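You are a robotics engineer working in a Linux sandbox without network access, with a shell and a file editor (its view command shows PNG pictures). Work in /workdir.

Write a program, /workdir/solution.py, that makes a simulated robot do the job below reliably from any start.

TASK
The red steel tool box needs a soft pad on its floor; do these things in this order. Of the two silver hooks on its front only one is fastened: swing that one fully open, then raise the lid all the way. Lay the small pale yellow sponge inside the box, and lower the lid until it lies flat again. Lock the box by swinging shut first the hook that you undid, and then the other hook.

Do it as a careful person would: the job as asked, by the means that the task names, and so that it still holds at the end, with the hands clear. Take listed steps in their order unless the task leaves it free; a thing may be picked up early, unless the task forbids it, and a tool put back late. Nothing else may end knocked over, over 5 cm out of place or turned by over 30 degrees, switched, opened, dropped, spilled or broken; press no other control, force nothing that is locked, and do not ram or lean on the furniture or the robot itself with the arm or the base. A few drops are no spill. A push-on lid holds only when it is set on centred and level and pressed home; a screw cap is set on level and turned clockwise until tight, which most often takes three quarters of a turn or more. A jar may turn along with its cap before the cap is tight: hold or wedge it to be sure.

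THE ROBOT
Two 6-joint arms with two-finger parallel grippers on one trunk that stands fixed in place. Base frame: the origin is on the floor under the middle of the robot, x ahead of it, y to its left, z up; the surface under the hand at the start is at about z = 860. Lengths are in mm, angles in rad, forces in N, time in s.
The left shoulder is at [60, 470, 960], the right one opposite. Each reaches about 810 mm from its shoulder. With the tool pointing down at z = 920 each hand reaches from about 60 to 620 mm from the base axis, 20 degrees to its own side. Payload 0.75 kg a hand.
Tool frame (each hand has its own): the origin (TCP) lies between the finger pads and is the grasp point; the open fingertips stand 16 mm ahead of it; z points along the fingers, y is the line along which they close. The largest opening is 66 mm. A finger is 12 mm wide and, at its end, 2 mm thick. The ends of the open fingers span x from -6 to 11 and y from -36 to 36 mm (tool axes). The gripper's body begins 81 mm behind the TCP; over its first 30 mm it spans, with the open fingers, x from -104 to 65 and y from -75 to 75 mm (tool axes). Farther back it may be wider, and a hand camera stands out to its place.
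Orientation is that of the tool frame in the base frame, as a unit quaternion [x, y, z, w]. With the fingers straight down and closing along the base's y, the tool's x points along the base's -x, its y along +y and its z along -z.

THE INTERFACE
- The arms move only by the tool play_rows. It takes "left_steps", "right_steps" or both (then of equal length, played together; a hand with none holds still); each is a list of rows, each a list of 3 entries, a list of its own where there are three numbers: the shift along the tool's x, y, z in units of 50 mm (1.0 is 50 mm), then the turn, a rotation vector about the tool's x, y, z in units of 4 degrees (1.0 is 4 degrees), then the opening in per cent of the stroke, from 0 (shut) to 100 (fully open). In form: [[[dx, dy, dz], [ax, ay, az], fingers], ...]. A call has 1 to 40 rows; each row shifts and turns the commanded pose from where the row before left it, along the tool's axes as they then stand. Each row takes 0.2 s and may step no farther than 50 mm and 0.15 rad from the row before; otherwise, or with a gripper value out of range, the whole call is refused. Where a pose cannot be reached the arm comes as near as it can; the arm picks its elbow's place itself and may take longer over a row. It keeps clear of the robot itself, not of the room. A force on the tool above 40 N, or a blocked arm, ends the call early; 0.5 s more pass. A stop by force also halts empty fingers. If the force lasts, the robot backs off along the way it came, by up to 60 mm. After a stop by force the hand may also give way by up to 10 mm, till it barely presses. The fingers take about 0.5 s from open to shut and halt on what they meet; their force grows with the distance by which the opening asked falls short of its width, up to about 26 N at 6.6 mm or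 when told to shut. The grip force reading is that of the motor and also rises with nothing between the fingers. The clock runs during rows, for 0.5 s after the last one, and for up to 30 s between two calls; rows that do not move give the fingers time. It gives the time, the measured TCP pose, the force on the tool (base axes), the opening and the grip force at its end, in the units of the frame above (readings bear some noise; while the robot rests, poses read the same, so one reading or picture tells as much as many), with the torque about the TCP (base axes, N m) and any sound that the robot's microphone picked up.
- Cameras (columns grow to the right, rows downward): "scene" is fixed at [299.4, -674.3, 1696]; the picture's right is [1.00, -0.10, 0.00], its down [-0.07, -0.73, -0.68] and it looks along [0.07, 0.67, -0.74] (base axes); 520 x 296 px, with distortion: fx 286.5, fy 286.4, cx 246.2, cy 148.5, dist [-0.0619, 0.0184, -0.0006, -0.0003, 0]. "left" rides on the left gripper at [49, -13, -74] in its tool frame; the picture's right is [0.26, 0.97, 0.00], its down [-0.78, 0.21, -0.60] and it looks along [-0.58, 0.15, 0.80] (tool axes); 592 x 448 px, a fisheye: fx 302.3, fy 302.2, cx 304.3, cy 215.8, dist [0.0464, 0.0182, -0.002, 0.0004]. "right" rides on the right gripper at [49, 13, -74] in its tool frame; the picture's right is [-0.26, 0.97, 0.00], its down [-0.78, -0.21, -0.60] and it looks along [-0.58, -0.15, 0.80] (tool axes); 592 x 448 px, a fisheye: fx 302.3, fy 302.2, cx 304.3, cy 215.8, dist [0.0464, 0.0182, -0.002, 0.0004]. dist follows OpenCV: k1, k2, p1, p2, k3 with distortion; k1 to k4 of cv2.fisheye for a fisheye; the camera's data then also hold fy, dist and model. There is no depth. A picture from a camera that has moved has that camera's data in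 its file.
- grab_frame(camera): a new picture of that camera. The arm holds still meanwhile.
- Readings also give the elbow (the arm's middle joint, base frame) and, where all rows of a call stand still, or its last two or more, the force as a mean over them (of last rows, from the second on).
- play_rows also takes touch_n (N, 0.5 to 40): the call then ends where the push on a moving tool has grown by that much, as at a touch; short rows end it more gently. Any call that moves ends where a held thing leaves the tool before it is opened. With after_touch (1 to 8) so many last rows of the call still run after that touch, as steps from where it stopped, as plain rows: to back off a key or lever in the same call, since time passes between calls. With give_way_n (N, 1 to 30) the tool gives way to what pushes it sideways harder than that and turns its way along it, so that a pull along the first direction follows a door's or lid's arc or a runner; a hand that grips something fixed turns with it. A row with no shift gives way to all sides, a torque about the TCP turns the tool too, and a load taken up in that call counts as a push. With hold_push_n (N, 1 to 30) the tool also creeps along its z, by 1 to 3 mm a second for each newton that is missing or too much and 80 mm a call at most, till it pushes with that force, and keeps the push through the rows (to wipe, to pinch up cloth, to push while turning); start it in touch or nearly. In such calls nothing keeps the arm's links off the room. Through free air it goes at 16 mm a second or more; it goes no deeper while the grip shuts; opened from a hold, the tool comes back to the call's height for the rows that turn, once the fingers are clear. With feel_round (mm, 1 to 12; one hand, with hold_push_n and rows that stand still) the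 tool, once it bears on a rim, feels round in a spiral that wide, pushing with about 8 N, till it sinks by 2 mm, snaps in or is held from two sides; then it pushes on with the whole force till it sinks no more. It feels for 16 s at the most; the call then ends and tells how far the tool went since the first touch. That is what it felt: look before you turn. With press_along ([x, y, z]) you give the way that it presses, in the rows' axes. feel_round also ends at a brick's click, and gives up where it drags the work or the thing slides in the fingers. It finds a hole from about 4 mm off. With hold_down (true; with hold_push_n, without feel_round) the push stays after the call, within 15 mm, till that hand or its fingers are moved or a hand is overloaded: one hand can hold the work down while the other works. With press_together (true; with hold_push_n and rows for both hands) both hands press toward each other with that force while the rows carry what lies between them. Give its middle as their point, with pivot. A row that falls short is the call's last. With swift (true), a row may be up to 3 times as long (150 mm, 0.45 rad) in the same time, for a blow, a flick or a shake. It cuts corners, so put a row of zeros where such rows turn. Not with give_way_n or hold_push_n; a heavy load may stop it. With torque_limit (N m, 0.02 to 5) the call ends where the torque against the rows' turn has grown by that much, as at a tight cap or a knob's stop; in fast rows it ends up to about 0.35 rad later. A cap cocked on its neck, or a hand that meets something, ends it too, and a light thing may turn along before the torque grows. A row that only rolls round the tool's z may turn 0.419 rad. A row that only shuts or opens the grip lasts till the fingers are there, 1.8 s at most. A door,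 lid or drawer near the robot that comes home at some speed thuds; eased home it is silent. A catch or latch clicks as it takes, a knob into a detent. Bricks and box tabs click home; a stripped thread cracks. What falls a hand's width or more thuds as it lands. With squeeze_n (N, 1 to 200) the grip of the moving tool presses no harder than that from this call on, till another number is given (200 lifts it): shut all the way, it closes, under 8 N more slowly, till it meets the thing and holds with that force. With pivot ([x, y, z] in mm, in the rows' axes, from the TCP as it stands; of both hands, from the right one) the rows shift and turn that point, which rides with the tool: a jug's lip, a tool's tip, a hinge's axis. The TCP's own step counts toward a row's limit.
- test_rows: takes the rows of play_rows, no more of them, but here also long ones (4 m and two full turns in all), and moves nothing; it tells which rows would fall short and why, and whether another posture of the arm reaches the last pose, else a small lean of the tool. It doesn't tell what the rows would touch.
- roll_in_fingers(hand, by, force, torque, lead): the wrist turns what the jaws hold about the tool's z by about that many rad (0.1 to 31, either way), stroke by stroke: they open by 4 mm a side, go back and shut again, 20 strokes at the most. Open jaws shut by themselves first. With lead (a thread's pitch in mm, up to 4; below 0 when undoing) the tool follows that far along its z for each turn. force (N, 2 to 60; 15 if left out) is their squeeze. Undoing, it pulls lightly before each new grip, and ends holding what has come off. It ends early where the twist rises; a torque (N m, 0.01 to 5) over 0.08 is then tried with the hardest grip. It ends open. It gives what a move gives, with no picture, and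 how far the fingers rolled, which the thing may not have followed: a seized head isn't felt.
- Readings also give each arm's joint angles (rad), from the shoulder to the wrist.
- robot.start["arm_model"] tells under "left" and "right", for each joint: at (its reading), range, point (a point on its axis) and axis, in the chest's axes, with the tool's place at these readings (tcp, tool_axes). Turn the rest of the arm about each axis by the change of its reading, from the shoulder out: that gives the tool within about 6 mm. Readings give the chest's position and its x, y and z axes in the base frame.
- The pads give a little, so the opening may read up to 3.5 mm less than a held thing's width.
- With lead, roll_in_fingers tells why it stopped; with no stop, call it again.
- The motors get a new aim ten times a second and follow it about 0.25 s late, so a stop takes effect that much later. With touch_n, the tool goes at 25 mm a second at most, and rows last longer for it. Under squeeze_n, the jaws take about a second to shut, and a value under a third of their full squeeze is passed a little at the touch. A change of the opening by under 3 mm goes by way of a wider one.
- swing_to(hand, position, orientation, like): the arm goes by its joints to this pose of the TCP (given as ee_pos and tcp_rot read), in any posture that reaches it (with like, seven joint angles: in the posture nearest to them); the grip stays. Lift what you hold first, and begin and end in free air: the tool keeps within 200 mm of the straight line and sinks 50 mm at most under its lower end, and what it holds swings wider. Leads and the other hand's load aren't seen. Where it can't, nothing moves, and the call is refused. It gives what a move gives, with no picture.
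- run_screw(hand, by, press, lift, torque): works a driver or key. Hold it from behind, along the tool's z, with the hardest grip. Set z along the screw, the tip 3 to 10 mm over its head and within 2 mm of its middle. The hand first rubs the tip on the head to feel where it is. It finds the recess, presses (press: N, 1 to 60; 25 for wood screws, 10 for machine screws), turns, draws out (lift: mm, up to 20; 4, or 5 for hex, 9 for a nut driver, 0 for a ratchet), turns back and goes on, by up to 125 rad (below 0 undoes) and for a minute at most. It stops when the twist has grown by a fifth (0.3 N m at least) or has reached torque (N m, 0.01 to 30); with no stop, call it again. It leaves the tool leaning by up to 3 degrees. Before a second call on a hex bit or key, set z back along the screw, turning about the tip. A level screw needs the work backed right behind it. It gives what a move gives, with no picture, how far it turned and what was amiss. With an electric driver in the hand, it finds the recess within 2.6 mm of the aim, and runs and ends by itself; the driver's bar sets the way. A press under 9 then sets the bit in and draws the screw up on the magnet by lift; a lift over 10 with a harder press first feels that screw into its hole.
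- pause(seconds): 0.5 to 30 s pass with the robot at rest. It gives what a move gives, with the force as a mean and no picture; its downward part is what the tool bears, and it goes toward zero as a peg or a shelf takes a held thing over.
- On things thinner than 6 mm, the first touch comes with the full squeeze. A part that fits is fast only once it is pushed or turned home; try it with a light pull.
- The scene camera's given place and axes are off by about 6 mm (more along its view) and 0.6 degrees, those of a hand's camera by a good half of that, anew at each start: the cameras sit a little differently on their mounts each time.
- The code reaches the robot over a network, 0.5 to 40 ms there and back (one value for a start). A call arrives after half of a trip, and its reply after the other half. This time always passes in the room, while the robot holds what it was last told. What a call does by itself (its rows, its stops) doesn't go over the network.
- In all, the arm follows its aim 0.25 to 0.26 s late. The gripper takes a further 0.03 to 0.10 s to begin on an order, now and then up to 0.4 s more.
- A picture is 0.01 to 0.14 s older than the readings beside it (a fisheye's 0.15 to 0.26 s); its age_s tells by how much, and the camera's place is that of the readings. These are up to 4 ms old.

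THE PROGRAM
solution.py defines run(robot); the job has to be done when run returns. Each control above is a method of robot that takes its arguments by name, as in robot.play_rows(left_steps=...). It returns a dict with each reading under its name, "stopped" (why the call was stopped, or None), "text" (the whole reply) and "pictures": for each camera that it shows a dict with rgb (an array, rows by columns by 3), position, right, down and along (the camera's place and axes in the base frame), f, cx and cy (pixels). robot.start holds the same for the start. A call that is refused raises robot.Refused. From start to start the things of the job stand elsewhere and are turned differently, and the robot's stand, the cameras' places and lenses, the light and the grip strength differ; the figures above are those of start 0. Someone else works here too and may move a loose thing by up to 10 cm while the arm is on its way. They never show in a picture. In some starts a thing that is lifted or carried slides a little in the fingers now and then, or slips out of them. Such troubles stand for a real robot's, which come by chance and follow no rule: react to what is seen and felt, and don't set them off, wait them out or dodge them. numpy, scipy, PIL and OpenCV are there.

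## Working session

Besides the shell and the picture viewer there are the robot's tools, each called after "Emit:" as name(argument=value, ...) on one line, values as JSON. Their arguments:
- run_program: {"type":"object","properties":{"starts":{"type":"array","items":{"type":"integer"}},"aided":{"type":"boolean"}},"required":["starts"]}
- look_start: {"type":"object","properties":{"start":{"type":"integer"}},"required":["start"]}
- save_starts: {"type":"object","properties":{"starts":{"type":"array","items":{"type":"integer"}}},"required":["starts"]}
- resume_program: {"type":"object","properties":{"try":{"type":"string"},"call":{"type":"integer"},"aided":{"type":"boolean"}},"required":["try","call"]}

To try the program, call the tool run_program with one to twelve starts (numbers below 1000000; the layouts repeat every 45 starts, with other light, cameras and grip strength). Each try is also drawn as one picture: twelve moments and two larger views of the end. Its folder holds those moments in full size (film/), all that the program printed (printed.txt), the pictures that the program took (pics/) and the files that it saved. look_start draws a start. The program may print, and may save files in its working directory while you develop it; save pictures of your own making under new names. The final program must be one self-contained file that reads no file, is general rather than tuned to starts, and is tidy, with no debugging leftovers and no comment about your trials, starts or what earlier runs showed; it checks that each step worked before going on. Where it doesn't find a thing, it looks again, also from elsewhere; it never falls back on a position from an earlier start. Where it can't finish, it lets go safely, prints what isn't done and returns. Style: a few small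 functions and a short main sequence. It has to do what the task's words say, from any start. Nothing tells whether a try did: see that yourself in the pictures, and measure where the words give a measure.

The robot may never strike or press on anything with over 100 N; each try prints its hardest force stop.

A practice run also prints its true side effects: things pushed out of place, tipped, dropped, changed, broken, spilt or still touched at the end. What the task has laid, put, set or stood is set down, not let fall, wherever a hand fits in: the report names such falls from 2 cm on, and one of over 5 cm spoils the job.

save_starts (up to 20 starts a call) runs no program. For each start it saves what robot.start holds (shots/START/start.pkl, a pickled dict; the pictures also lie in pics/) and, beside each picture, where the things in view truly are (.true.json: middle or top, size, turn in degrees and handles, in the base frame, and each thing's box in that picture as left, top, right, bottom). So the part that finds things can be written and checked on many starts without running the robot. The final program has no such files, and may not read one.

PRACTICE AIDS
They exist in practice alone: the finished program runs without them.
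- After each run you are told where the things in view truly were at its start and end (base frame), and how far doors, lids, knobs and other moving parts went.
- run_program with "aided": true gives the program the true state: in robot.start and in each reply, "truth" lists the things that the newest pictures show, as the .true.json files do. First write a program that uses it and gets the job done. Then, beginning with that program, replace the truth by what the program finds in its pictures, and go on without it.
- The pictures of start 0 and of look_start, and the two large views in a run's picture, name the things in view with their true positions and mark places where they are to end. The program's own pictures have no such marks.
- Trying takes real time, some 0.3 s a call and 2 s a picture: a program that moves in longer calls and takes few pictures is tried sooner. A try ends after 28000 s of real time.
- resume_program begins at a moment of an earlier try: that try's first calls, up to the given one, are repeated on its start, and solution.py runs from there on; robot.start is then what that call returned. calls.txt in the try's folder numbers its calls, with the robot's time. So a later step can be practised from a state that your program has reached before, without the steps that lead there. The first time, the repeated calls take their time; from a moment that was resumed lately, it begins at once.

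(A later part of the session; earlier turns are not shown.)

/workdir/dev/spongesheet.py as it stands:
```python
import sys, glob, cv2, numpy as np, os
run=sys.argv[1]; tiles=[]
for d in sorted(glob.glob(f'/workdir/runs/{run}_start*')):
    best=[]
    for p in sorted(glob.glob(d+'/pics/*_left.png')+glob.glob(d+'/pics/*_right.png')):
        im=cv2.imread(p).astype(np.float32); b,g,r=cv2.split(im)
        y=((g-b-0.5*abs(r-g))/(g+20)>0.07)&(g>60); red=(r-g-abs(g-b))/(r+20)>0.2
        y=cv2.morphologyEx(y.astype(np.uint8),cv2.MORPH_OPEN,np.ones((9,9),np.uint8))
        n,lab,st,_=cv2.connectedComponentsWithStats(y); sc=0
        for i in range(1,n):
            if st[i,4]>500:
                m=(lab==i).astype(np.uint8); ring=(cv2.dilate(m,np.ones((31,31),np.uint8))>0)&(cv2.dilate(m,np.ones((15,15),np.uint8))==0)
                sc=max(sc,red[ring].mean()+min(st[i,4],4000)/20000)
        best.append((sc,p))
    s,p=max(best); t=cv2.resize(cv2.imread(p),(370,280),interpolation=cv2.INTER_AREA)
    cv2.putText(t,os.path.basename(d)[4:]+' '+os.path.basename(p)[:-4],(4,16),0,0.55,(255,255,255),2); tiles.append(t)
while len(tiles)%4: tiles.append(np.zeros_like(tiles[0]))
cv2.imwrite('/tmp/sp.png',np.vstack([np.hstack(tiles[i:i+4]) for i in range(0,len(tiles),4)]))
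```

View /tmp/a.png

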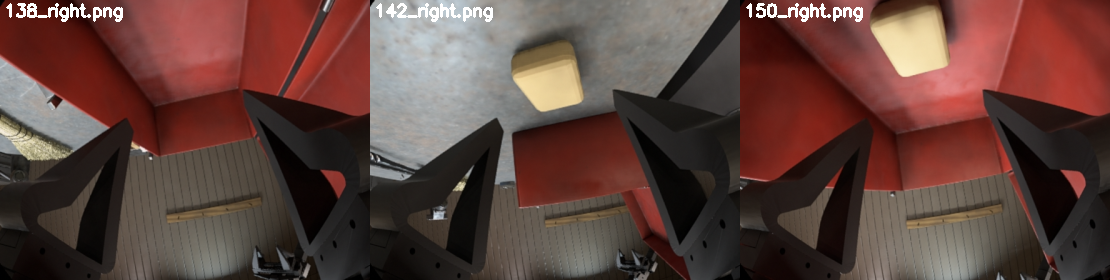

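Emit:
run_program(starts=[160,161,162,163,164,165,166,167,168,169,170,171])

```text
start 160: the program ran to its end; ended at 507 s after 220 calls; force stops 0; side effects: none; picture: runs/046_start160/film.png
truly, at the start (base frame, mm): left tool box latch middle [591.0, 59.0, 974.0], turned to 0.0 degrees (shut 0.0, open 60.0); tool box lid middle [472.0, 162.0, 1017.0], turned to -0.0 degrees (shut 0.0, open 105.0); waxing sponge middle [350.0, -120.0, 874.0]; tool box middle [470.0, 162.0, 922.0], turned 96.0 degrees; right tool box latch middle [563.0, 320.0, 955.0], turned to 60.0 degrees (shut 0.0, open 60.0); drill direction switch middle [509.0, -379.0, 1024.0], slid to 5.0 (shut -5.0, open 5.0); cordless drill middle [514.0, -379.0, 998.0], turned 82.0 degrees; drill trigger middle [517.0, -357.0, 1015.0], slid to -0.0 (shut 0.0, open 8.0); drill chuck middle [528.0, -281.0, 1058.0], turned to 0.0 degrees (shut 0.0, open 360.0); drill battery middle [514.0, -374.0, 884.0], turned 82.0 degrees; ball-peen hammer middle [532.0, -648.0, 873.0], turned 86.0 degrees; drill battery release latch middle [522.0, -318.0, 886.0], turned to -0.0 degrees (shut 0.0, open 14.0)
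truly, at the end (base frame, mm): left tool box latch middle [587.0, 49.0, 974.0], turned to 0.1 degrees (shut 0.0, open 60.0); tool box lid middle [470.0, 155.0, 1017.0], turned to -0.0 degrees (shut 0.0, open 105.0); tool box middle [468.0, 154.0, 922.0], turned 95.0 degrees; right tool box latch middle [566.0, 289.0, 974.0], turned to 0.0 degrees (shut 0.0, open 60.0); drill direction switch middle [509.0, -379.0, 1024.0], slid to 5.0 (shut -5.0, open 5.0); drill chuck middle [528.0, -281.0, 1058.0], turned to 0.0 degrees (shut 0.0, open 360.0); cordless drill middle [514.0, -379.0, 998.0], turned 82.0 degrees; drill trigger middle [517.0, -357.0, 1015.0], slid to -0.0 (shut 0.0, open 8.0)
truly, parts that move: left tool box latch turns from 0 (shut) to 60 (open) degrees: 0 at the start, 0 to 60 on the way, 0.1 at the end; tool box lid turns from 0 (shut) to 105 (open) degrees: -0 at the start, -0 to 105 on the way, -0 at the end; right tool box latch turns from 0 (shut) to 60 (open) degrees: 60 at the start, -0 to 60 on the way, 0 at the end; drill direction switch slides from -5 (shut) to 5 (open) mm: 5 at the start, 5 to 5 on the way, 5 at the end; drill trigger slides from 0 (shut) to 8 (open) mm: -0 at the start, -0 to -0 on the way, -0 at the end; drill chuck turns from 0 (shut) to 360 (open) degrees: 0 at the start, 0 to 0 on the way, 0 at the end; drill battery release latch turns from 0 (shut) to 14 (open) degrees: -0 at the start, -0 to -0 on the way, -0 at the end; broom head bristles turns from 0 (shut) to 28 (open) degrees: 0.1 at the start, 0.1 to 0.1 on the way, 0.1 at the end
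Done.

start 161: the program ran to its end; ended at 525 s after 214 calls; force stops 0; side effects: none; picture: runs/046_start161/film.png
truly, at the start (base frame, mm): left tool box latch middle [553.0, -112.0, 974.0], turned to 0.0 degrees (shut 0.0, open 60.0); tool box lid middle [458.0, 14.0, 1017.0], turned to -0.0 degrees (shut 0.0, open 105.0); waxing sponge middle [350.0, -270.0, 874.0]; tool box middle [456.0, 14.0, 922.0], turned 84.0 degrees; right tool box latch middle [581.0, 150.0, 955.0], turned to 60.0 degrees (shut 0.0, open 60.0); drill chuck middle [528.0, -431.0, 1058.0], turned to 0.0 degrees (shut 0.0, open 360.0); drill direction switch middle [509.0, -529.0, 1024.0], slid to 5.0 (shut -5.0, open 5.0); drill trigger middle [517.0, -507.0, 1015.0], slid to -0.0 (shut 0.0, open 8.0); cordless drill middle [514.0, -529.0, 998.0], turned 82.0 degrees; drill battery release latch middle [522.0, -468.0, 886.0], turned to -0.0 degrees (shut 0.0, open 14.0); drill battery middle [514.0, -524.0, 884.0], turned 82.0 degrees; wooden vee block middle [515.0, 430.0, 876.0], turned -86.0 degrees; steel bench block middle [530.0, 570.0, 870.0], turned -97.0 degrees; centre punch middle [595.0, -385.0, 865.0], turned -102.0 degrees; ball-peen hammer middle [532.0, -798.0, 873.0], turned 86.0 degrees
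truly, at the end (base frame, mm): left tool box latch middle [548.0, -115.0, 974.0], turned to 0.1 degrees (shut 0.0, open 60.0); tool box lid middle [452.0, 9.0, 1017.0], turned to -0.0 degrees (shut 0.0, open 105.0); tool box middle [450.0, 10.0, 922.0], turned 84.0 degrees; right tool box latch middle [571.0, 124.0, 974.0], turned to 0.0 degrees (shut 0.0, open 60.0); drill chuck middle [528.0, -431.0, 1058.0], turned to 0.0 degrees (shut 0.0, open 360.0); drill direction switch middle [509.0, -529.0, 1024.0], slid to 5.0 (shut -5.0, open 5.0); drill trigger middle [517.0, -507.0, 1015.0], slid to -0.0 (shut 0.0, open 8.0); cordless drill middle [514.0, -529.0, 998.0], turned 82.0 degrees
truly, parts that move: left tool box latch turns from 0 (shut) to 60 (open) degrees: 0 at the start, 0 to 60 on the way, 0.1 at the end; tool box lid turns from 0 (shut) to 105 (open) degrees: -0 at the start, -0 to 105 on the way, -0 at the end; right tool box latch turns from 0 (shut) to 60 (open) degrees: 60 at the start, -0 to 60 on the way, 0 at the end; drill chuck turns from 0 (shut) to 360 (open) degrees: 0 at the start, 0 to 0 on the way, 0 at the end; drill direction switch slides from -5 (shut) to 5 (open) mm: 5 at the start, 5 to 5 on the way, 5 at the end; drill trigger slides from 0 (shut) to 8 (open) mm: -0 at the start, -0 to -0 on the way, -0 at the end; drill battery release latch turns from 0 (shut) to 14 (open) degrees: -0 at the start, -0 to -0 on the way, -0 at the end; broom head bristles turns from 0 (shut) to 28 (open) degrees: 0.1 at the start, 0.1 to 0.1 on the way, 0.1 at the end
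Done.

start 162: the program ran to its end; ended at 433 s after 160 calls; force stops 0; side effects: none; picture: runs/046_start162/film.png
truly, at the start (base frame, mm): left tool box latch middle [354.0, 47.0, 974.0], turned to 0.0 degrees (shut 0.0, open 60.0); tool box lid middle [447.0, -80.0, 1017.0], turned to -0.0 degrees (shut 0.0, open 105.0); waxing sponge middle [350.0, -370.0, 874.0]; tool box middle [449.0, -80.0, 922.0], turned -97.0 degrees; right tool box latch middle [323.0, -214.0, 955.0], turned to 60.0 degrees (shut 0.0, open 60.0); steel bench block middle [530.0, 470.0, 870.0], turned -97.0 degrees; wooden vee block middle [515.0, 330.0, 876.0], turned -86.0 degrees; drill chuck middle [528.0, -531.0, 1058.0], turned to 0.0 degrees (shut 0.0, open 360.0)
truly, at the end (base frame, mm): left tool box latch middle [350.0, 52.0, 974.0], turned to 0.1 degrees (shut 0.0, open 60.0); tool box lid middle [443.0, -75.0, 1017.0], turned to -0.0 degrees (shut 0.0, open 105.0); tool box middle [445.0, -76.0, 922.0], turned -97.0 degrees; right tool box latch middle [321.0, -187.0, 974.0], turned to 0.0 degrees (shut 0.0, open 60.0); drill chuck middle [528.0, -531.0, 1058.0], turned to 0.0 degrees (shut 0.0, open 360.0)
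truly, parts that move: left tool box latch turns from 0 (shut) to 60 (open) degrees: 0 at the start, 0 to 60 on the way, 0.1 at the end; tool box lid turns from 0 (shut) to 105 (open) degrees: -0 at the start, -0 to 105 on the way, -0 at the end; right tool box latch turns from 0 (shut) to 60 (open) degrees: 60 at the start, -0 to 60 on the way, 0 at the end; drill chuck turns from 0 (shut) to 360 (open) degrees: 0 at the start, 0 to 0 on the way, 0 at the end; drill trigger slides from 0 (shut) to 8 (open) mm: -0 at the start, -0 to -0 on the way, -0 at the end; drill direction switch slides from -5 (shut) to 5 (open) mm: 5 at the start, 5 to 5 on the way, 5 at the end
Done.

start 163: the program ran to its end; ended at 466 s after 183 calls; force stops 0; side effects: none; picture: runs/046_start163/film.png
truly, at the start (base frame, mm): left tool box latch middle [369.0, 199.0, 974.0], turned to 0.0 degrees (shut 0.0, open 60.0); tool box lid middle [478.0, 85.0, 1017.0], turned to -0.0 degrees (shut 0.0, open 105.0); waxing sponge middle [350.0, -170.0, 874.0]; tool box middle [480.0, 85.0, 922.0], turned -89.0 degrees; right tool box latch middle [372.0, -64.0, 955.0], turned to 60.0 degrees (shut 0.0, open 60.0); drill direction switch middle [509.0, -429.0, 1024.0], slid to 5.0 (shut -5.0, open 5.0); cordless drill middle [514.0, -429.0, 998.0], turned 82.0 degrees; drill trigger middle [517.0, -407.0, 1015.0], slid to -0.0 (shut 0.0, open 8.0); drill chuck middle [528.0, -331.0, 1058.0], turned to 0.0 degrees (shut 0.0, open 360.0); drill battery middle [514.0, -424.0, 884.0], turned 82.0 degrees; wooden vee block middle [515.0, 530.0, 876.0], turned -86.0 degrees; ball-peen hammer middle [532.0, -698.0, 873.0], turned 86.0 degrees; steel bench block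 middle [530.0, 670.0, 870.0], turned -97.0 degrees
truly, at the end (base frame, mm): left tool box latch middle [370.0, 200.0, 974.0], turned to 0.1 degrees (shut 0.0, open 60.0); tool box lid middle [480.0, 88.0, 1017.0], turned to -0.0 degrees (shut 0.0, open 105.0); tool box middle [482.0, 88.0, 922.0], turned -89.0 degrees; right tool box latch middle [376.0, -39.0, 974.0], turned to 0.0 degrees (shut 0.0, open 60.0); drill chuck middle [528.0, -331.0, 1058.0], turned to 0.0 degrees (shut 0.0, open 360.0); drill direction switch middle [509.0, -429.0, 1024.0], slid to 5.0 (shut -5.0, open 5.0); drill trigger middle [517.0, -407.0, 1015.0], slid to -0.0 (shut 0.0, open 8.0); cordless drill middle [514.0, -429.0, 998.0], turned 82.0 degrees
truly, parts that move: left tool box latch turns from 0 (shut) to 60 (open) degrees: 0 at the start, 0 to 60 on the way, 0.1 at the end; tool box lid turns from 0 (shut) to 105 (open) degrees: -0 at the start, -0 to 105 on the way, -0 at the end; right tool box latch turns from 0 (shut) to 60 (open) degrees: 60 at the start, -0 to 60 on the way, 0 at the end; drill direction switch slides from -5 (shut) to 5 (open) mm: 5 at the start, 5 to 5 on the way, 5 at the end; drill trigger slides from 0 (shut) to 8 (open) mm: -0 at the start, -0 to -0 on the way, -0 at the end; drill chuck turns from 0 (shut) to 360 (open) degrees: 0 at the start, 0 to 0 on the way, 0 at the end
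Done.

start 164: the program ran to its end; ended at 502 s after 211 calls; force stops 0; side effects: none; picture: runs/046_start164/film.png
truly, at the start (base frame, mm): left tool box latch middle [399.0, 236.0, 974.0], turned to 0.0 degrees (shut 0.0, open 60.0); tool box lid middle [519.0, 134.0, 1017.0], turned to -0.0 degrees (shut 0.0, open 105.0); waxing sponge middle [400.0, -120.0, 874.0]; tool box middle [521.0, 134.0, 922.0], turned -84.0 degrees; right tool box latch middle [429.0, -25.0, 955.0], turned to 60.0 degrees (shut 0.0, open 60.0); drill direction switch middle [559.0, -379.0, 1024.0], slid to 5.0 (shut -5.0, open 5.0); cordless drill middle [564.0, -379.0, 998.0], turned 82.0 degrees; drill trigger middle [567.0, -357.0, 1015.0], slid to -0.0 (shut 0.0, open 8.0); drill chuck middle [578.0, -281.0, 1058.0], turned to 0.0 degrees (shut 0.0, open 360.0); drill battery middle [564.0, -374.0, 884.0], turned 82.0 degrees; ball-peen hammer middle [582.0, -648.0, 873.0], turned 86.0 degrees
truly, at the end (base frame, mm): left tool box latch middle [401.0, 240.0, 974.0], turned to 0.1 degrees (shut 0.0, open 60.0); tool box lid middle [521.0, 139.0, 1017.0], turned to -0.0 degrees (shut 0.0, open 105.0); tool box middle [523.0, 139.0, 922.0], turned -83.0 degrees; right tool box latch middle [429.0, 2.0, 974.0], turned to 0.1 degrees (shut 0.0, open 60.0)
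truly, parts that move: left tool box latch turns from 0 (shut) to 60 (open) degrees: 0 at the start, 0 to 60 on the way, 0.1 at the end; tool box lid turns from 0 (shut) to 105 (open) degrees: -0 at the start, -0 to 105 on the way, -0 at the end; right tool box latch turns from 0 (shut) to 60 (open) degrees: 60 at the start, -0 to 60 on the way, 0.1 at the end; drill direction switch slides from -5 (shut) to 5 (open) mm: 5 at the start, 5 to 5 on the way, 5 at the end; drill trigger slides from 0 (shut) to 8 (open) mm: -0 at the start, -0 to -0 on the way, -0 at the end; drill chuck turns from 0 (shut) to 360 (open) degrees: 0 at the start, 0 to 0 on the way, 0 at the end; drill battery release latch turns from 0 (shut) to 14 (open) degrees: -0 at the start, -0 to -0 on the way, -0 at the end
Done.

start 165: the program ran to its end; ended at 504 s after 214 calls; force stops 0; side effects: none; picture: runs/046_start165/film.png
truly, at the start (base frame, mm): left tool box latch middle [545.0, 0.0, 974.0], turned to 0.0 degrees (shut 0.0, open 60.0); tool box lid middle [448.0, 124.0, 1017.0], turned to -0.0 degrees (shut 0.0, open 105.0); waxing sponge middle [350.0, -170.0, 874.0]; tool box middle [446.0, 124.0, 922.0], turned 85.0 degrees; right tool box latch middle [569.0, 261.0, 955.0], turned to 60.0 degrees (shut 0.0, open 60.0); drill direction switch middle [509.0, -429.0, 1024.0], slid to 5.0 (shut -5.0, open 5.0); cordless drill middle [514.0, -429.0, 998.0], turned 82.0 degrees; drill trigger middle [517.0, -407.0, 1015.0], slid to -0.0 (shut 0.0, open 8.0); drill chuck middle [528.0, -331.0, 1058.0], turned to 0.0 degrees (shut 0.0, open 360.0); drill battery middle [514.0, -424.0, 884.0], turned 82.0 degrees; drill battery release latch middle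 [522.0, -368.0, 886.0], turned to -0.0 degrees (shut 0.0, open 14.0); ball-peen hammer middle [532.0, -698.0, 873.0], turned 86.0 degrees
truly, at the end (base frame, mm): left tool box latch middle [541.0, -7.0, 974.0], turned to 0.1 degrees (shut 0.0, open 60.0); tool box lid middle [446.0, 118.0, 1017.0], turned to -0.0 degrees (shut 0.0, open 105.0); tool box middle [444.0, 118.0, 922.0], turned 84.0 degrees; right tool box latch middle [565.0, 231.0, 974.0], turned to 0.0 degrees (shut 0.0, open 60.0); drill direction switch middle [509.0, -429.0, 1024.0], slid to 5.0 (shut -5.0, open 5.0); drill chuck middle [528.0, -331.0, 1058.0], turned to 0.0 degrees (shut 0.0, open 360.0); drill trigger middle [517.0, -407.0, 1015.0], slid to -0.0 (shut 0.0, open 8.0); cordless drill middle [514.0, -429.0, 998.0], turned 82.0 degrees
truly, parts that move: left tool box latch turns from 0 (shut) to 60 (open) degrees: 0 at the start, 0 to 60 on the way, 0.1 at the end; tool box lid turns from 0 (shut) to 105 (open) degrees: -0 at the start, -0 to 105 on the way, -0 at the end; right tool box latch turns from 0 (shut) to 60 (open) degrees: 60 at the start, -0 to 60 on the way, 0 at the end; drill direction switch slides from -5 (shut) to 5 (open) mm: 5 at the start, 5 to 5 on the way, 5 at the end; drill trigger slides from 0 (shut) to 8 (open) mm: -0 at the start, -0 to -0 on the way, -0 at the end; drill chuck turns from 0 (shut) to 360 (open) degrees: 0 at the start, 0 to 0 on the way, 0 at the end; drill battery release latch turns from 0 (shut) to 14 (open) degrees: -0 at the start, -0 to -0 on the way, -0 at the end; broom head bristles turns from 0 (shut) to 28 (open) degrees: 0.1 at the start, 0.1 to 0.1 on the way, 0.1 at the end
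Done.

start 166: the program ran to its end; ended at 407 s after 160 calls; force stops 0; side effects: none; picture: runs/046_start166/film.png
truly, at the start (base frame, mm): left tool box latch middle [377.0, 161.0, 974.0], turned to 0.0 degrees (shut 0.0, open 60.0); tool box lid middle [504.0, 68.0, 1017.0], turned to -0.0 degrees (shut 0.0, open 105.0); waxing sponge middle [400.0, -220.0, 874.0]; tool box middle [506.0, 68.0, 922.0], turned -79.0 degrees; right tool box latch middle [425.0, -97.0, 955.0], turned to 60.0 degrees (shut 0.0, open 60.0); drill direction switch middle [559.0, -479.0, 1024.0], slid to 5.0 (shut -5.0, open 5.0); cordless drill middle [564.0, -479.0, 998.0], turned 82.0 degrees; drill trigger middle [567.0, -457.0, 1015.0], slid to -0.0 (shut 0.0, open 8.0); drill chuck middle [578.0, -381.0, 1058.0], turned to 0.0 degrees (shut 0.0, open 360.0); drill battery middle [564.0, -474.0, 884.0], turned 82.0 degrees; drill battery release latch middle [572.0, -418.0, 886.0], turned to -0.0 degrees (shut 0.0, open 14.0); wooden vee block middle [565.0, 480.0, 876.0], turned -86.0 degrees; steel bench block middle [580.0, 620.0, 870.0], turned -97.0 degrees; ball-peen hammer middle [582.0, -748.0, 873.0], turned 86.0 degrees
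truly, at the end (base frame, mm): left tool box latch middle [377.0, 158.0, 974.0], turned to 0.1 degrees (shut 0.0, open 60.0); tool box lid middle [503.0, 64.0, 1017.0], turned to -0.0 degrees (shut 0.0, open 105.0); tool box middle [505.0, 64.0, 922.0], turned -80.0 degrees; right tool box latch middle [419.0, -78.0, 974.0], turned to 0.0 degrees (shut 0.0, open 60.0)
truly, parts that move: left tool box latch turns from 0 (shut) to 60 (open) degrees: 0 at the start, 0 to 60 on the way, 0.1 at the end; tool box lid turns from 0 (shut) to 105 (open) degrees: -0 at the start, -0 to 105 on the way, -0 at the end; right tool box latch turns from 0 (shut) to 60 (open) degrees: 60 at the start, -0 to 60 on the way, 0 at the end; drill direction switch slides from -5 (shut) to 5 (open) mm: 5 at the start, 5 to 5 on the way, 5 at the end; drill trigger slides from 0 (shut) to 8 (open) mm: -0 at the start, -0 to -0 on the way, -0 at the end; drill chuck turns from 0 (shut) to 360 (open) degrees: 0 at the start, 0 to 0 on the way, 0 at the end; drill battery release latch turns from 0 (shut) to 14 (open) degrees: -0 at the start, -0 to -0 on the way, -0 at the end
Done.

start 167: the program ran to its end; ended at 406 s after 159 calls; force stops 0; side effects: none; picture: runs/046_start167/film.png
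truly, at the start (base frame, mm): left tool box latch middle [316.0, 204.0, 974.0], turned to 0.0 degrees (shut 0.0, open 60.0); tool box lid middle [451.0, 122.0, 1017.0], turned to -0.0 degrees (shut 0.0, open 105.0); waxing sponge middle [350.0, -170.0, 874.0]; tool box middle [453.0, 122.0, 922.0], turned -74.0 degrees; right tool box latch middle [387.0, -49.0, 955.0], turned to 60.0 degrees (shut 0.0, open 60.0); drill direction switch middle [509.0, -429.0, 1024.0], slid to 5.0 (shut -5.0, open 5.0); cordless drill middle [514.0, -429.0, 998.0], turned 82.0 degrees; drill trigger middle [517.0, -407.0, 1015.0], slid to -0.0 (shut 0.0, open 8.0); drill chuck middle [528.0, -331.0, 1058.0], turned to 0.0 degrees (shut 0.0, open 360.0); drill battery middle [514.0, -424.0, 884.0], turned 82.0 degrees; drill battery release latch middle [522.0, -368.0, 886.0], turned to -0.0 degrees (shut 0.0, open 14.0); ball-peen hammer middle [532.0, -698.0, 873.0], turned 86.0 degrees
truly, at the end (base frame, mm): left tool box latch middle [311.0, 196.0, 974.0], turned to 0.1 degrees (shut 0.0, open 60.0); tool box lid middle [446.0, 117.0, 1017.0], turned to -0.0 degrees (shut 0.0, open 105.0); tool box middle [449.0, 118.0, 922.0], turned -73.0 degrees; right tool box latch middle [380.0, -33.0, 974.0], turned to 0.0 degrees (shut 0.0, open 60.0); drill chuck middle [528.0, -331.0, 1058.0], turned to 0.0 degrees (shut 0.0, open 360.0); drill direction switch middle [509.0, -429.0, 1024.0], slid to 5.0 (shut -5.0, open 5.0); drill trigger middle [517.0, -407.0, 1015.0], slid to -0.0 (shut 0.0, open 8.0); cordless drill middle [514.0, -429.0, 998.0], turned 82.0 degrees
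truly, parts that move: left tool box latch turns from 0 (shut) to 60 (open) degrees: 0 at the start, 0 to 60 on the way, 0.1 at the end; tool box lid turns from 0 (shut) to 105 (open) degrees: -0 at the start, -0 to 105 on the way, -0 at the end; right tool box latch turns from 0 (shut) to 60 (open) degrees: 60 at the start, -0 to 60 on the way, 0 at the end; drill direction switch slides from -5 (shut) to 5 (open) mm: 5 at the start, 5 to 5 on the way, 5 at the end; drill trigger slides from 0 (shut) to 8 (open) mm: -0 at the start, -0 to -0 on the way, -0 at the end; drill chuck turns from 0 (shut) to 360 (open) degrees: 0 at the start, 0 to 0 on the way, 0 at the end; drill battery release latch turns from 0 (shut) to 14 (open) degrees: -0 at the start, -0 to -0 on the way, -0 at the end
Done.

start 168: the program ran to its end; ended at 452 s after 165 calls; force stops 0; side effects: none; picture: runs/046_start168/film.png
truly, at the start (base frame, mm): left tool box latch middle [390.0, 208.0, 974.0], turned to 0.0 degrees (shut 0.0, open 60.0); tool box lid middle [500.0, 95.0, 1017.0], turned to -0.0 degrees (shut 0.0, open 105.0); waxing sponge middle [350.0, -170.0, 874.0]; tool box middle [502.0, 95.0, 922.0], turned -89.0 degrees; right tool box latch middle [396.0, -55.0, 955.0], turned to 60.0 degrees (shut 0.0, open 60.0); drill direction switch middle [509.0, -429.0, 1024.0], slid to 5.0 (shut -5.0, open 5.0); cordless drill middle [514.0, -429.0, 998.0], turned 82.0 degrees; drill trigger middle [517.0, -407.0, 1015.0], slid to -0.0 (shut 0.0, open 8.0); drill chuck middle [528.0, -331.0, 1058.0], turned to 0.0 degrees (shut 0.0, open 360.0); drill battery middle [514.0, -424.0, 884.0], turned 82.0 degrees; wooden vee block middle [515.0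, 530.0, 876.0], turned -86.0 degrees; ball-peen hammer middle [532.0, -698.0, 873.0], turned 86.0 degrees; steel bench block middle [530.0, 670.0, 870.0], turned -97.0 degrees
truly, at the end (base frame, mm): left tool box latch middle [390.0, 199.0, 974.0], turned to 0.1 degrees (shut 0.0, open 60.0); tool box lid middle [500.0, 87.0, 1017.0], turned to -0.0 degrees (shut 0.0, open 105.0); tool box middle [502.0, 87.0, 922.0], turned -89.0 degrees; right tool box latch middle [396.0, -41.0, 974.0], turned to 0.0 degrees (shut 0.0, open 60.0); drill direction switch middle [509.0, -429.0, 1024.0], slid to 5.0 (shut -5.0, open 5.0); cordless drill middle [514.0, -429.0, 998.0], turned 82.0 degrees; drill trigger middle [517.0, -407.0, 1015.0], slid to -0.0 (shut 0.0, open 8.0)
truly, parts that move: left tool box latch turns from 0 (shut) to 60 (open) degrees: 0 at the start, 0 to 60 on the way, 0.1 at the end; tool box lid turns from 0 (shut) to 105 (open) degrees: -0 at the start, -0 to 105 on the way, -0 at the end; right tool box latch turns from 0 (shut) to 60 (open) degrees: 60 at the start, -0 to 60 on the way, 0 at the end; drill direction switch slides from -5 (shut) to 5 (open) mm: 5 at the start, 5 to 5 on the way, 5 at the end; drill trigger slides from 0 (shut) to 8 (open) mm: -0 at the start, -0 to -0 on the way, -0 at the end; drill chuck turns from 0 (shut) to 360 (open) degrees: 0 at the start, 0 to 0 on the way, 0 at the end
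Done.

start 169: the program ran to its end; ended at 581 s after 237 calls; force stops 0; side effects: none; picture: runs/046_start169/film.png
truly, at the start (base frame, mm): left tool box latch middle [645.0, -138.0, 974.0], turned to 0.0 degrees (shut 0.0, open 60.0); tool box lid middle [554.0, -9.0, 1017.0], turned to -0.0 degrees (shut 0.0, open 105.0); waxing sponge middle [450.0, -270.0, 874.0]; tool box middle [552.0, -9.0, 922.0], turned 82.0 degrees; right tool box latch middle [681.0, 122.0, 955.0], turned to 60.0 degrees (shut 0.0, open 60.0); drill direction switch middle [609.0, -529.0, 1024.0], slid to 5.0 (shut -5.0, open 5.0); drill chuck middle [628.0, -431.0, 1058.0], turned to 0.0 degrees (shut 0.0, open 360.0); drill trigger middle [617.0, -507.0, 1015.0], slid to -0.0 (shut 0.0, open 8.0); cordless drill middle [614.0, -529.0, 998.0], turned 82.0 degrees; drill battery middle [614.0, -524.0, 884.0], turned 82.0 degrees; drill battery release latch middle [622.0, -468.0, 886.0], turned to -0.0 degrees (shut 0.0, open 14.0); wooden vee block middle [615.0, 430.0, 876.0], turned -86.0 degrees; steel bench block middle [630.0, 570.0, 870.0], turned -97.0 degrees
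truly, at the end (base frame, mm): left tool box latch middle [642.0, -143.0, 974.0], turned to 0.1 degrees (shut 0.0, open 60.0); tool box lid middle [548.0, -16.0, 1017.0], turned to -0.0 degrees (shut 0.0, open 105.0); tool box middle [546.0, -16.0, 922.0], turned 84.0 degrees; right tool box latch middle [669.0, 96.0, 974.0], turned to 0.0 degrees (shut 0.0, open 60.0)
truly, parts that move: left tool box latch turns from 0 (shut) to 60 (open) degrees: 0 at the start, 0 to 60 on the way, 0.1 at the end; tool box lid turns from 0 (shut) to 105 (open) degrees: -0 at the start, -0 to 105 on the way, -0 at the end; right tool box latch turns from 0 (shut) to 60 (open) degrees: 60 at the start, -0 to 60 on the way, 0 at the end; drill direction switch slides from -5 (shut) to 5 (open) mm: 5 at the start, 5 to 5 on the way, 5 at the end; drill chuck turns from 0 (shut) to 360 (open) degrees: 0 at the start, 0 to 0 on the way, 0 at the end; drill trigger slides from 0 (shut) to 8 (open) mm: -0 at the start, -0 to -0 on the way, -0 at the end; drill battery release latch turns from 0 (shut) to 14 (open) degrees: -0 at the start, -0 to -0 on the way, -0 at the end; broom head bristles turns from 0 (shut) to 28 (open) degrees: 0.1 at the start, 0.1 to 0.1 on the way, 0.1 at the end
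Done.

start 170: the program ran to its end; ended at 496 s after 174 calls; force stops 0; side effects: none; picture: runs/046_start170/film.png
truly, at the start (base frame, mm): left tool box latch middle [366.0, 189.0, 974.0], turned to 0.0 degrees (shut 0.0, open 60.0); tool box lid middle [476.0, 76.0, 1017.0], turned to -0.0 degrees (shut 0.0, open 105.0); waxing sponge middle [350.0, -270.0, 874.0]; tool box middle [478.0, 76.0, 922.0], turned -89.0 degrees; right tool box latch middle [372.0, -74.0, 955.0], turned to 60.0 degrees (shut 0.0, open 60.0); drill chuck middle [528.0, -431.0, 1058.0], turned to 0.0 degrees (shut 0.0, open 360.0); drill direction switch middle [509.0, -529.0, 1024.0], slid to 5.0 (shut -5.0, open 5.0); drill trigger middle [517.0, -507.0, 1015.0], slid to -0.0 (shut 0.0, open 8.0); cordless drill middle [514.0, -529.0, 998.0], turned 82.0 degrees; drill battery release latch middle [522.0, -468.0, 886.0], turned to -0.0 degrees (shut 0.0, open 14.0); drill battery middle [514.0, -524.0, 884.0], turned 82.0 degrees; wooden vee block middle [515.0, 430.0, 876.0], turned -86.0 degrees; steel bench block middle [530.0, 570.0, 870.0], turned -97.0 degrees; centre punch middle [595.0, -385.0, 865.0], turned -102.0 degrees; ball-peen hammer middle [532.0, -798.0, 873.0], turned 86.0 degrees
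truly, at the end (base frame, mm): left tool box latch middle [361.0, 179.0, 974.0], turned to 0.1 degrees (shut 0.0, open 60.0); tool box lid middle [469.0, 66.0, 1017.0], turned to -0.0 degrees (shut 0.0, open 105.0); tool box middle [472.0, 66.0, 922.0], turned -89.0 degrees; right tool box latch middle [364.0, -61.0, 974.0], turned to 0.0 degrees (shut 0.0, open 60.0); drill chuck middle [528.0, -431.0, 1058.0], turned to 0.0 degrees (shut 0.0, open 360.0); drill direction switch middle [509.0, -529.0, 1024.0], slid to 5.0 (shut -5.0, open 5.0); drill trigger middle [517.0, -507.0, 1015.0], slid to -0.0 (shut 0.0, open 8.0)
truly, parts that move: left tool box latch turns from 0 (shut) to 60 (open) degrees: 0 at the start, 0 to 60 on the way, 0.1 at the end; tool box lid turns from 0 (shut) to 105 (open) degrees: -0 at the start, -0 to 105 on the way, -0 at the end; right tool box latch turns from 0 (shut) to 60 (open) degrees: 60 at the start, -0 to 60 on the way, 0 at the end; drill chuck turns from 0 (shut) to 360 (open) degrees: 0 at the start, 0 to 0 on the way, 0 at the end; drill direction switch slides from -5 (shut) to 5 (open) mm: 5 at the start, 5 to 5 on the way, 5 at the end; drill trigger slides from 0 (shut) to 8 (open) mm: -0 at the start, -0 to -0 on the way, -0 at the end; drill battery release latch turns from 0 (shut) to 14 (open) degrees: -0 at the start, -0 to -0 on the way, -0 at the end
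Done.

start 171: the program ran to its end; ended at 603 s after 249 calls; force stops 0; side effects: none; picture: runs/046_start171/film.png
truly, at the start (base frame, mm): left tool box latch middle [579.0, -90.0, 974.0], turned to 0.0 degrees (shut 0.0, open 60.0); tool box lid middle [486.0, 37.0, 1017.0], turned to -0.0 degrees (shut 0.0, open 105.0); waxing sponge middle [350.0, -220.0, 874.0]; tool box middle [484.0, 37.0, 922.0], turned 83.0 degrees; right tool box latch middle [610.0, 171.0, 955.0], turned to 60.0 degrees (shut 0.0, open 60.0); drill direction switch middle [509.0, -479.0, 1024.0], slid to 5.0 (shut -5.0, open 5.0); cordless drill middle [514.0, -479.0, 998.0], turned 82.0 degrees; drill trigger middle [517.0, -457.0, 1015.0], slid to -0.0 (shut 0.0, open 8.0); drill chuck middle [528.0, -381.0, 1058.0], turned to 0.0 degrees (shut 0.0, open 360.0); drill battery middle [514.0, -474.0, 884.0], turned 82.0 degrees; drill battery release latch middle [522.0, -418.0, 886.0], turned to -0.0 degrees (shut 0.0, open 14.0); wooden vee block middle [515.0, 480.0, 876.0], turned -86.0 degrees; steel bench block middle [530.0, 620.0, 870.0], turned -97.0 degrees; ball-peen hammer middle [532.0, -748.0, 873.0], turned 86.0 degrees; centre punch middle [595.0, -335.0, 865.0], turned -102.0 degrees
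truly, at the end (base frame, mm): left tool box latch middle [588.0, -84.0, 974.0], turned to 0.1 degrees (shut 0.0, open 60.0); tool box lid middle [491.0, 39.0, 1017.0], turned to -0.0 degrees (shut 0.0, open 105.0); tool box middle [489.0, 39.0, 922.0], turned 85.0 degrees; right tool box latch middle [609.0, 155.0, 974.0], turned to 0.1 degrees (shut 0.0, open 60.0); drill chuck middle [528.0, -381.0, 1058.0], turned to 0.0 degrees (shut 0.0, open 360.0); drill direction switch middle [509.0, -479.0, 1024.0], slid to 5.0 (shut -5.0, open 5.0); drill trigger middle [517.0, -457.0, 1015.0], slid to -0.0 (shut 0.0, open 8.0)
truly, parts that move: left tool box latch turns from 0 (shut) to 60 (open) degrees: 0 at the start, 0 to 60 on the way, 0.1 at the end; tool box lid turns from 0 (shut) to 105 (open) degrees: -0 at the start, -0 to 105 on the way, -0 at the end; right tool box latch turns from 0 (shut) to 60 (open) degrees: 60 at the start, -0 to 60 on the way, 0.1 at the end; drill direction switch slides from -5 (shut) to 5 (open) mm: 5 at the start, 5 to 5 on the way, 5 at the end; drill trigger slides from 0 (shut) to 8 (open) mm: -0 at the start, -0 to -0 on the way, -0 at the end; drill chuck turns from 0 (shut) to 360 (open) degrees: 0 at the start, 0 to 0 on the way, 0 at the end; drill battery release latch turns from 0 (shut) to 14 (open) degrees: -0 at the start, -0 to -0 on the way, -0 at the end; broom head bristles turns from 0 (shut) to 28 (open) degrees: 0.1 at the start, 0.1 to 0.1 on the way, 0.1 at the end
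Done.
```

```bash
cd /workdir && cmp solution.py bak/final_045.py && python3 dev/spongesheet.py 046; cat runs/046_start*/printed.txt | sort | uniq -c
```

```text
     12 Done.
```

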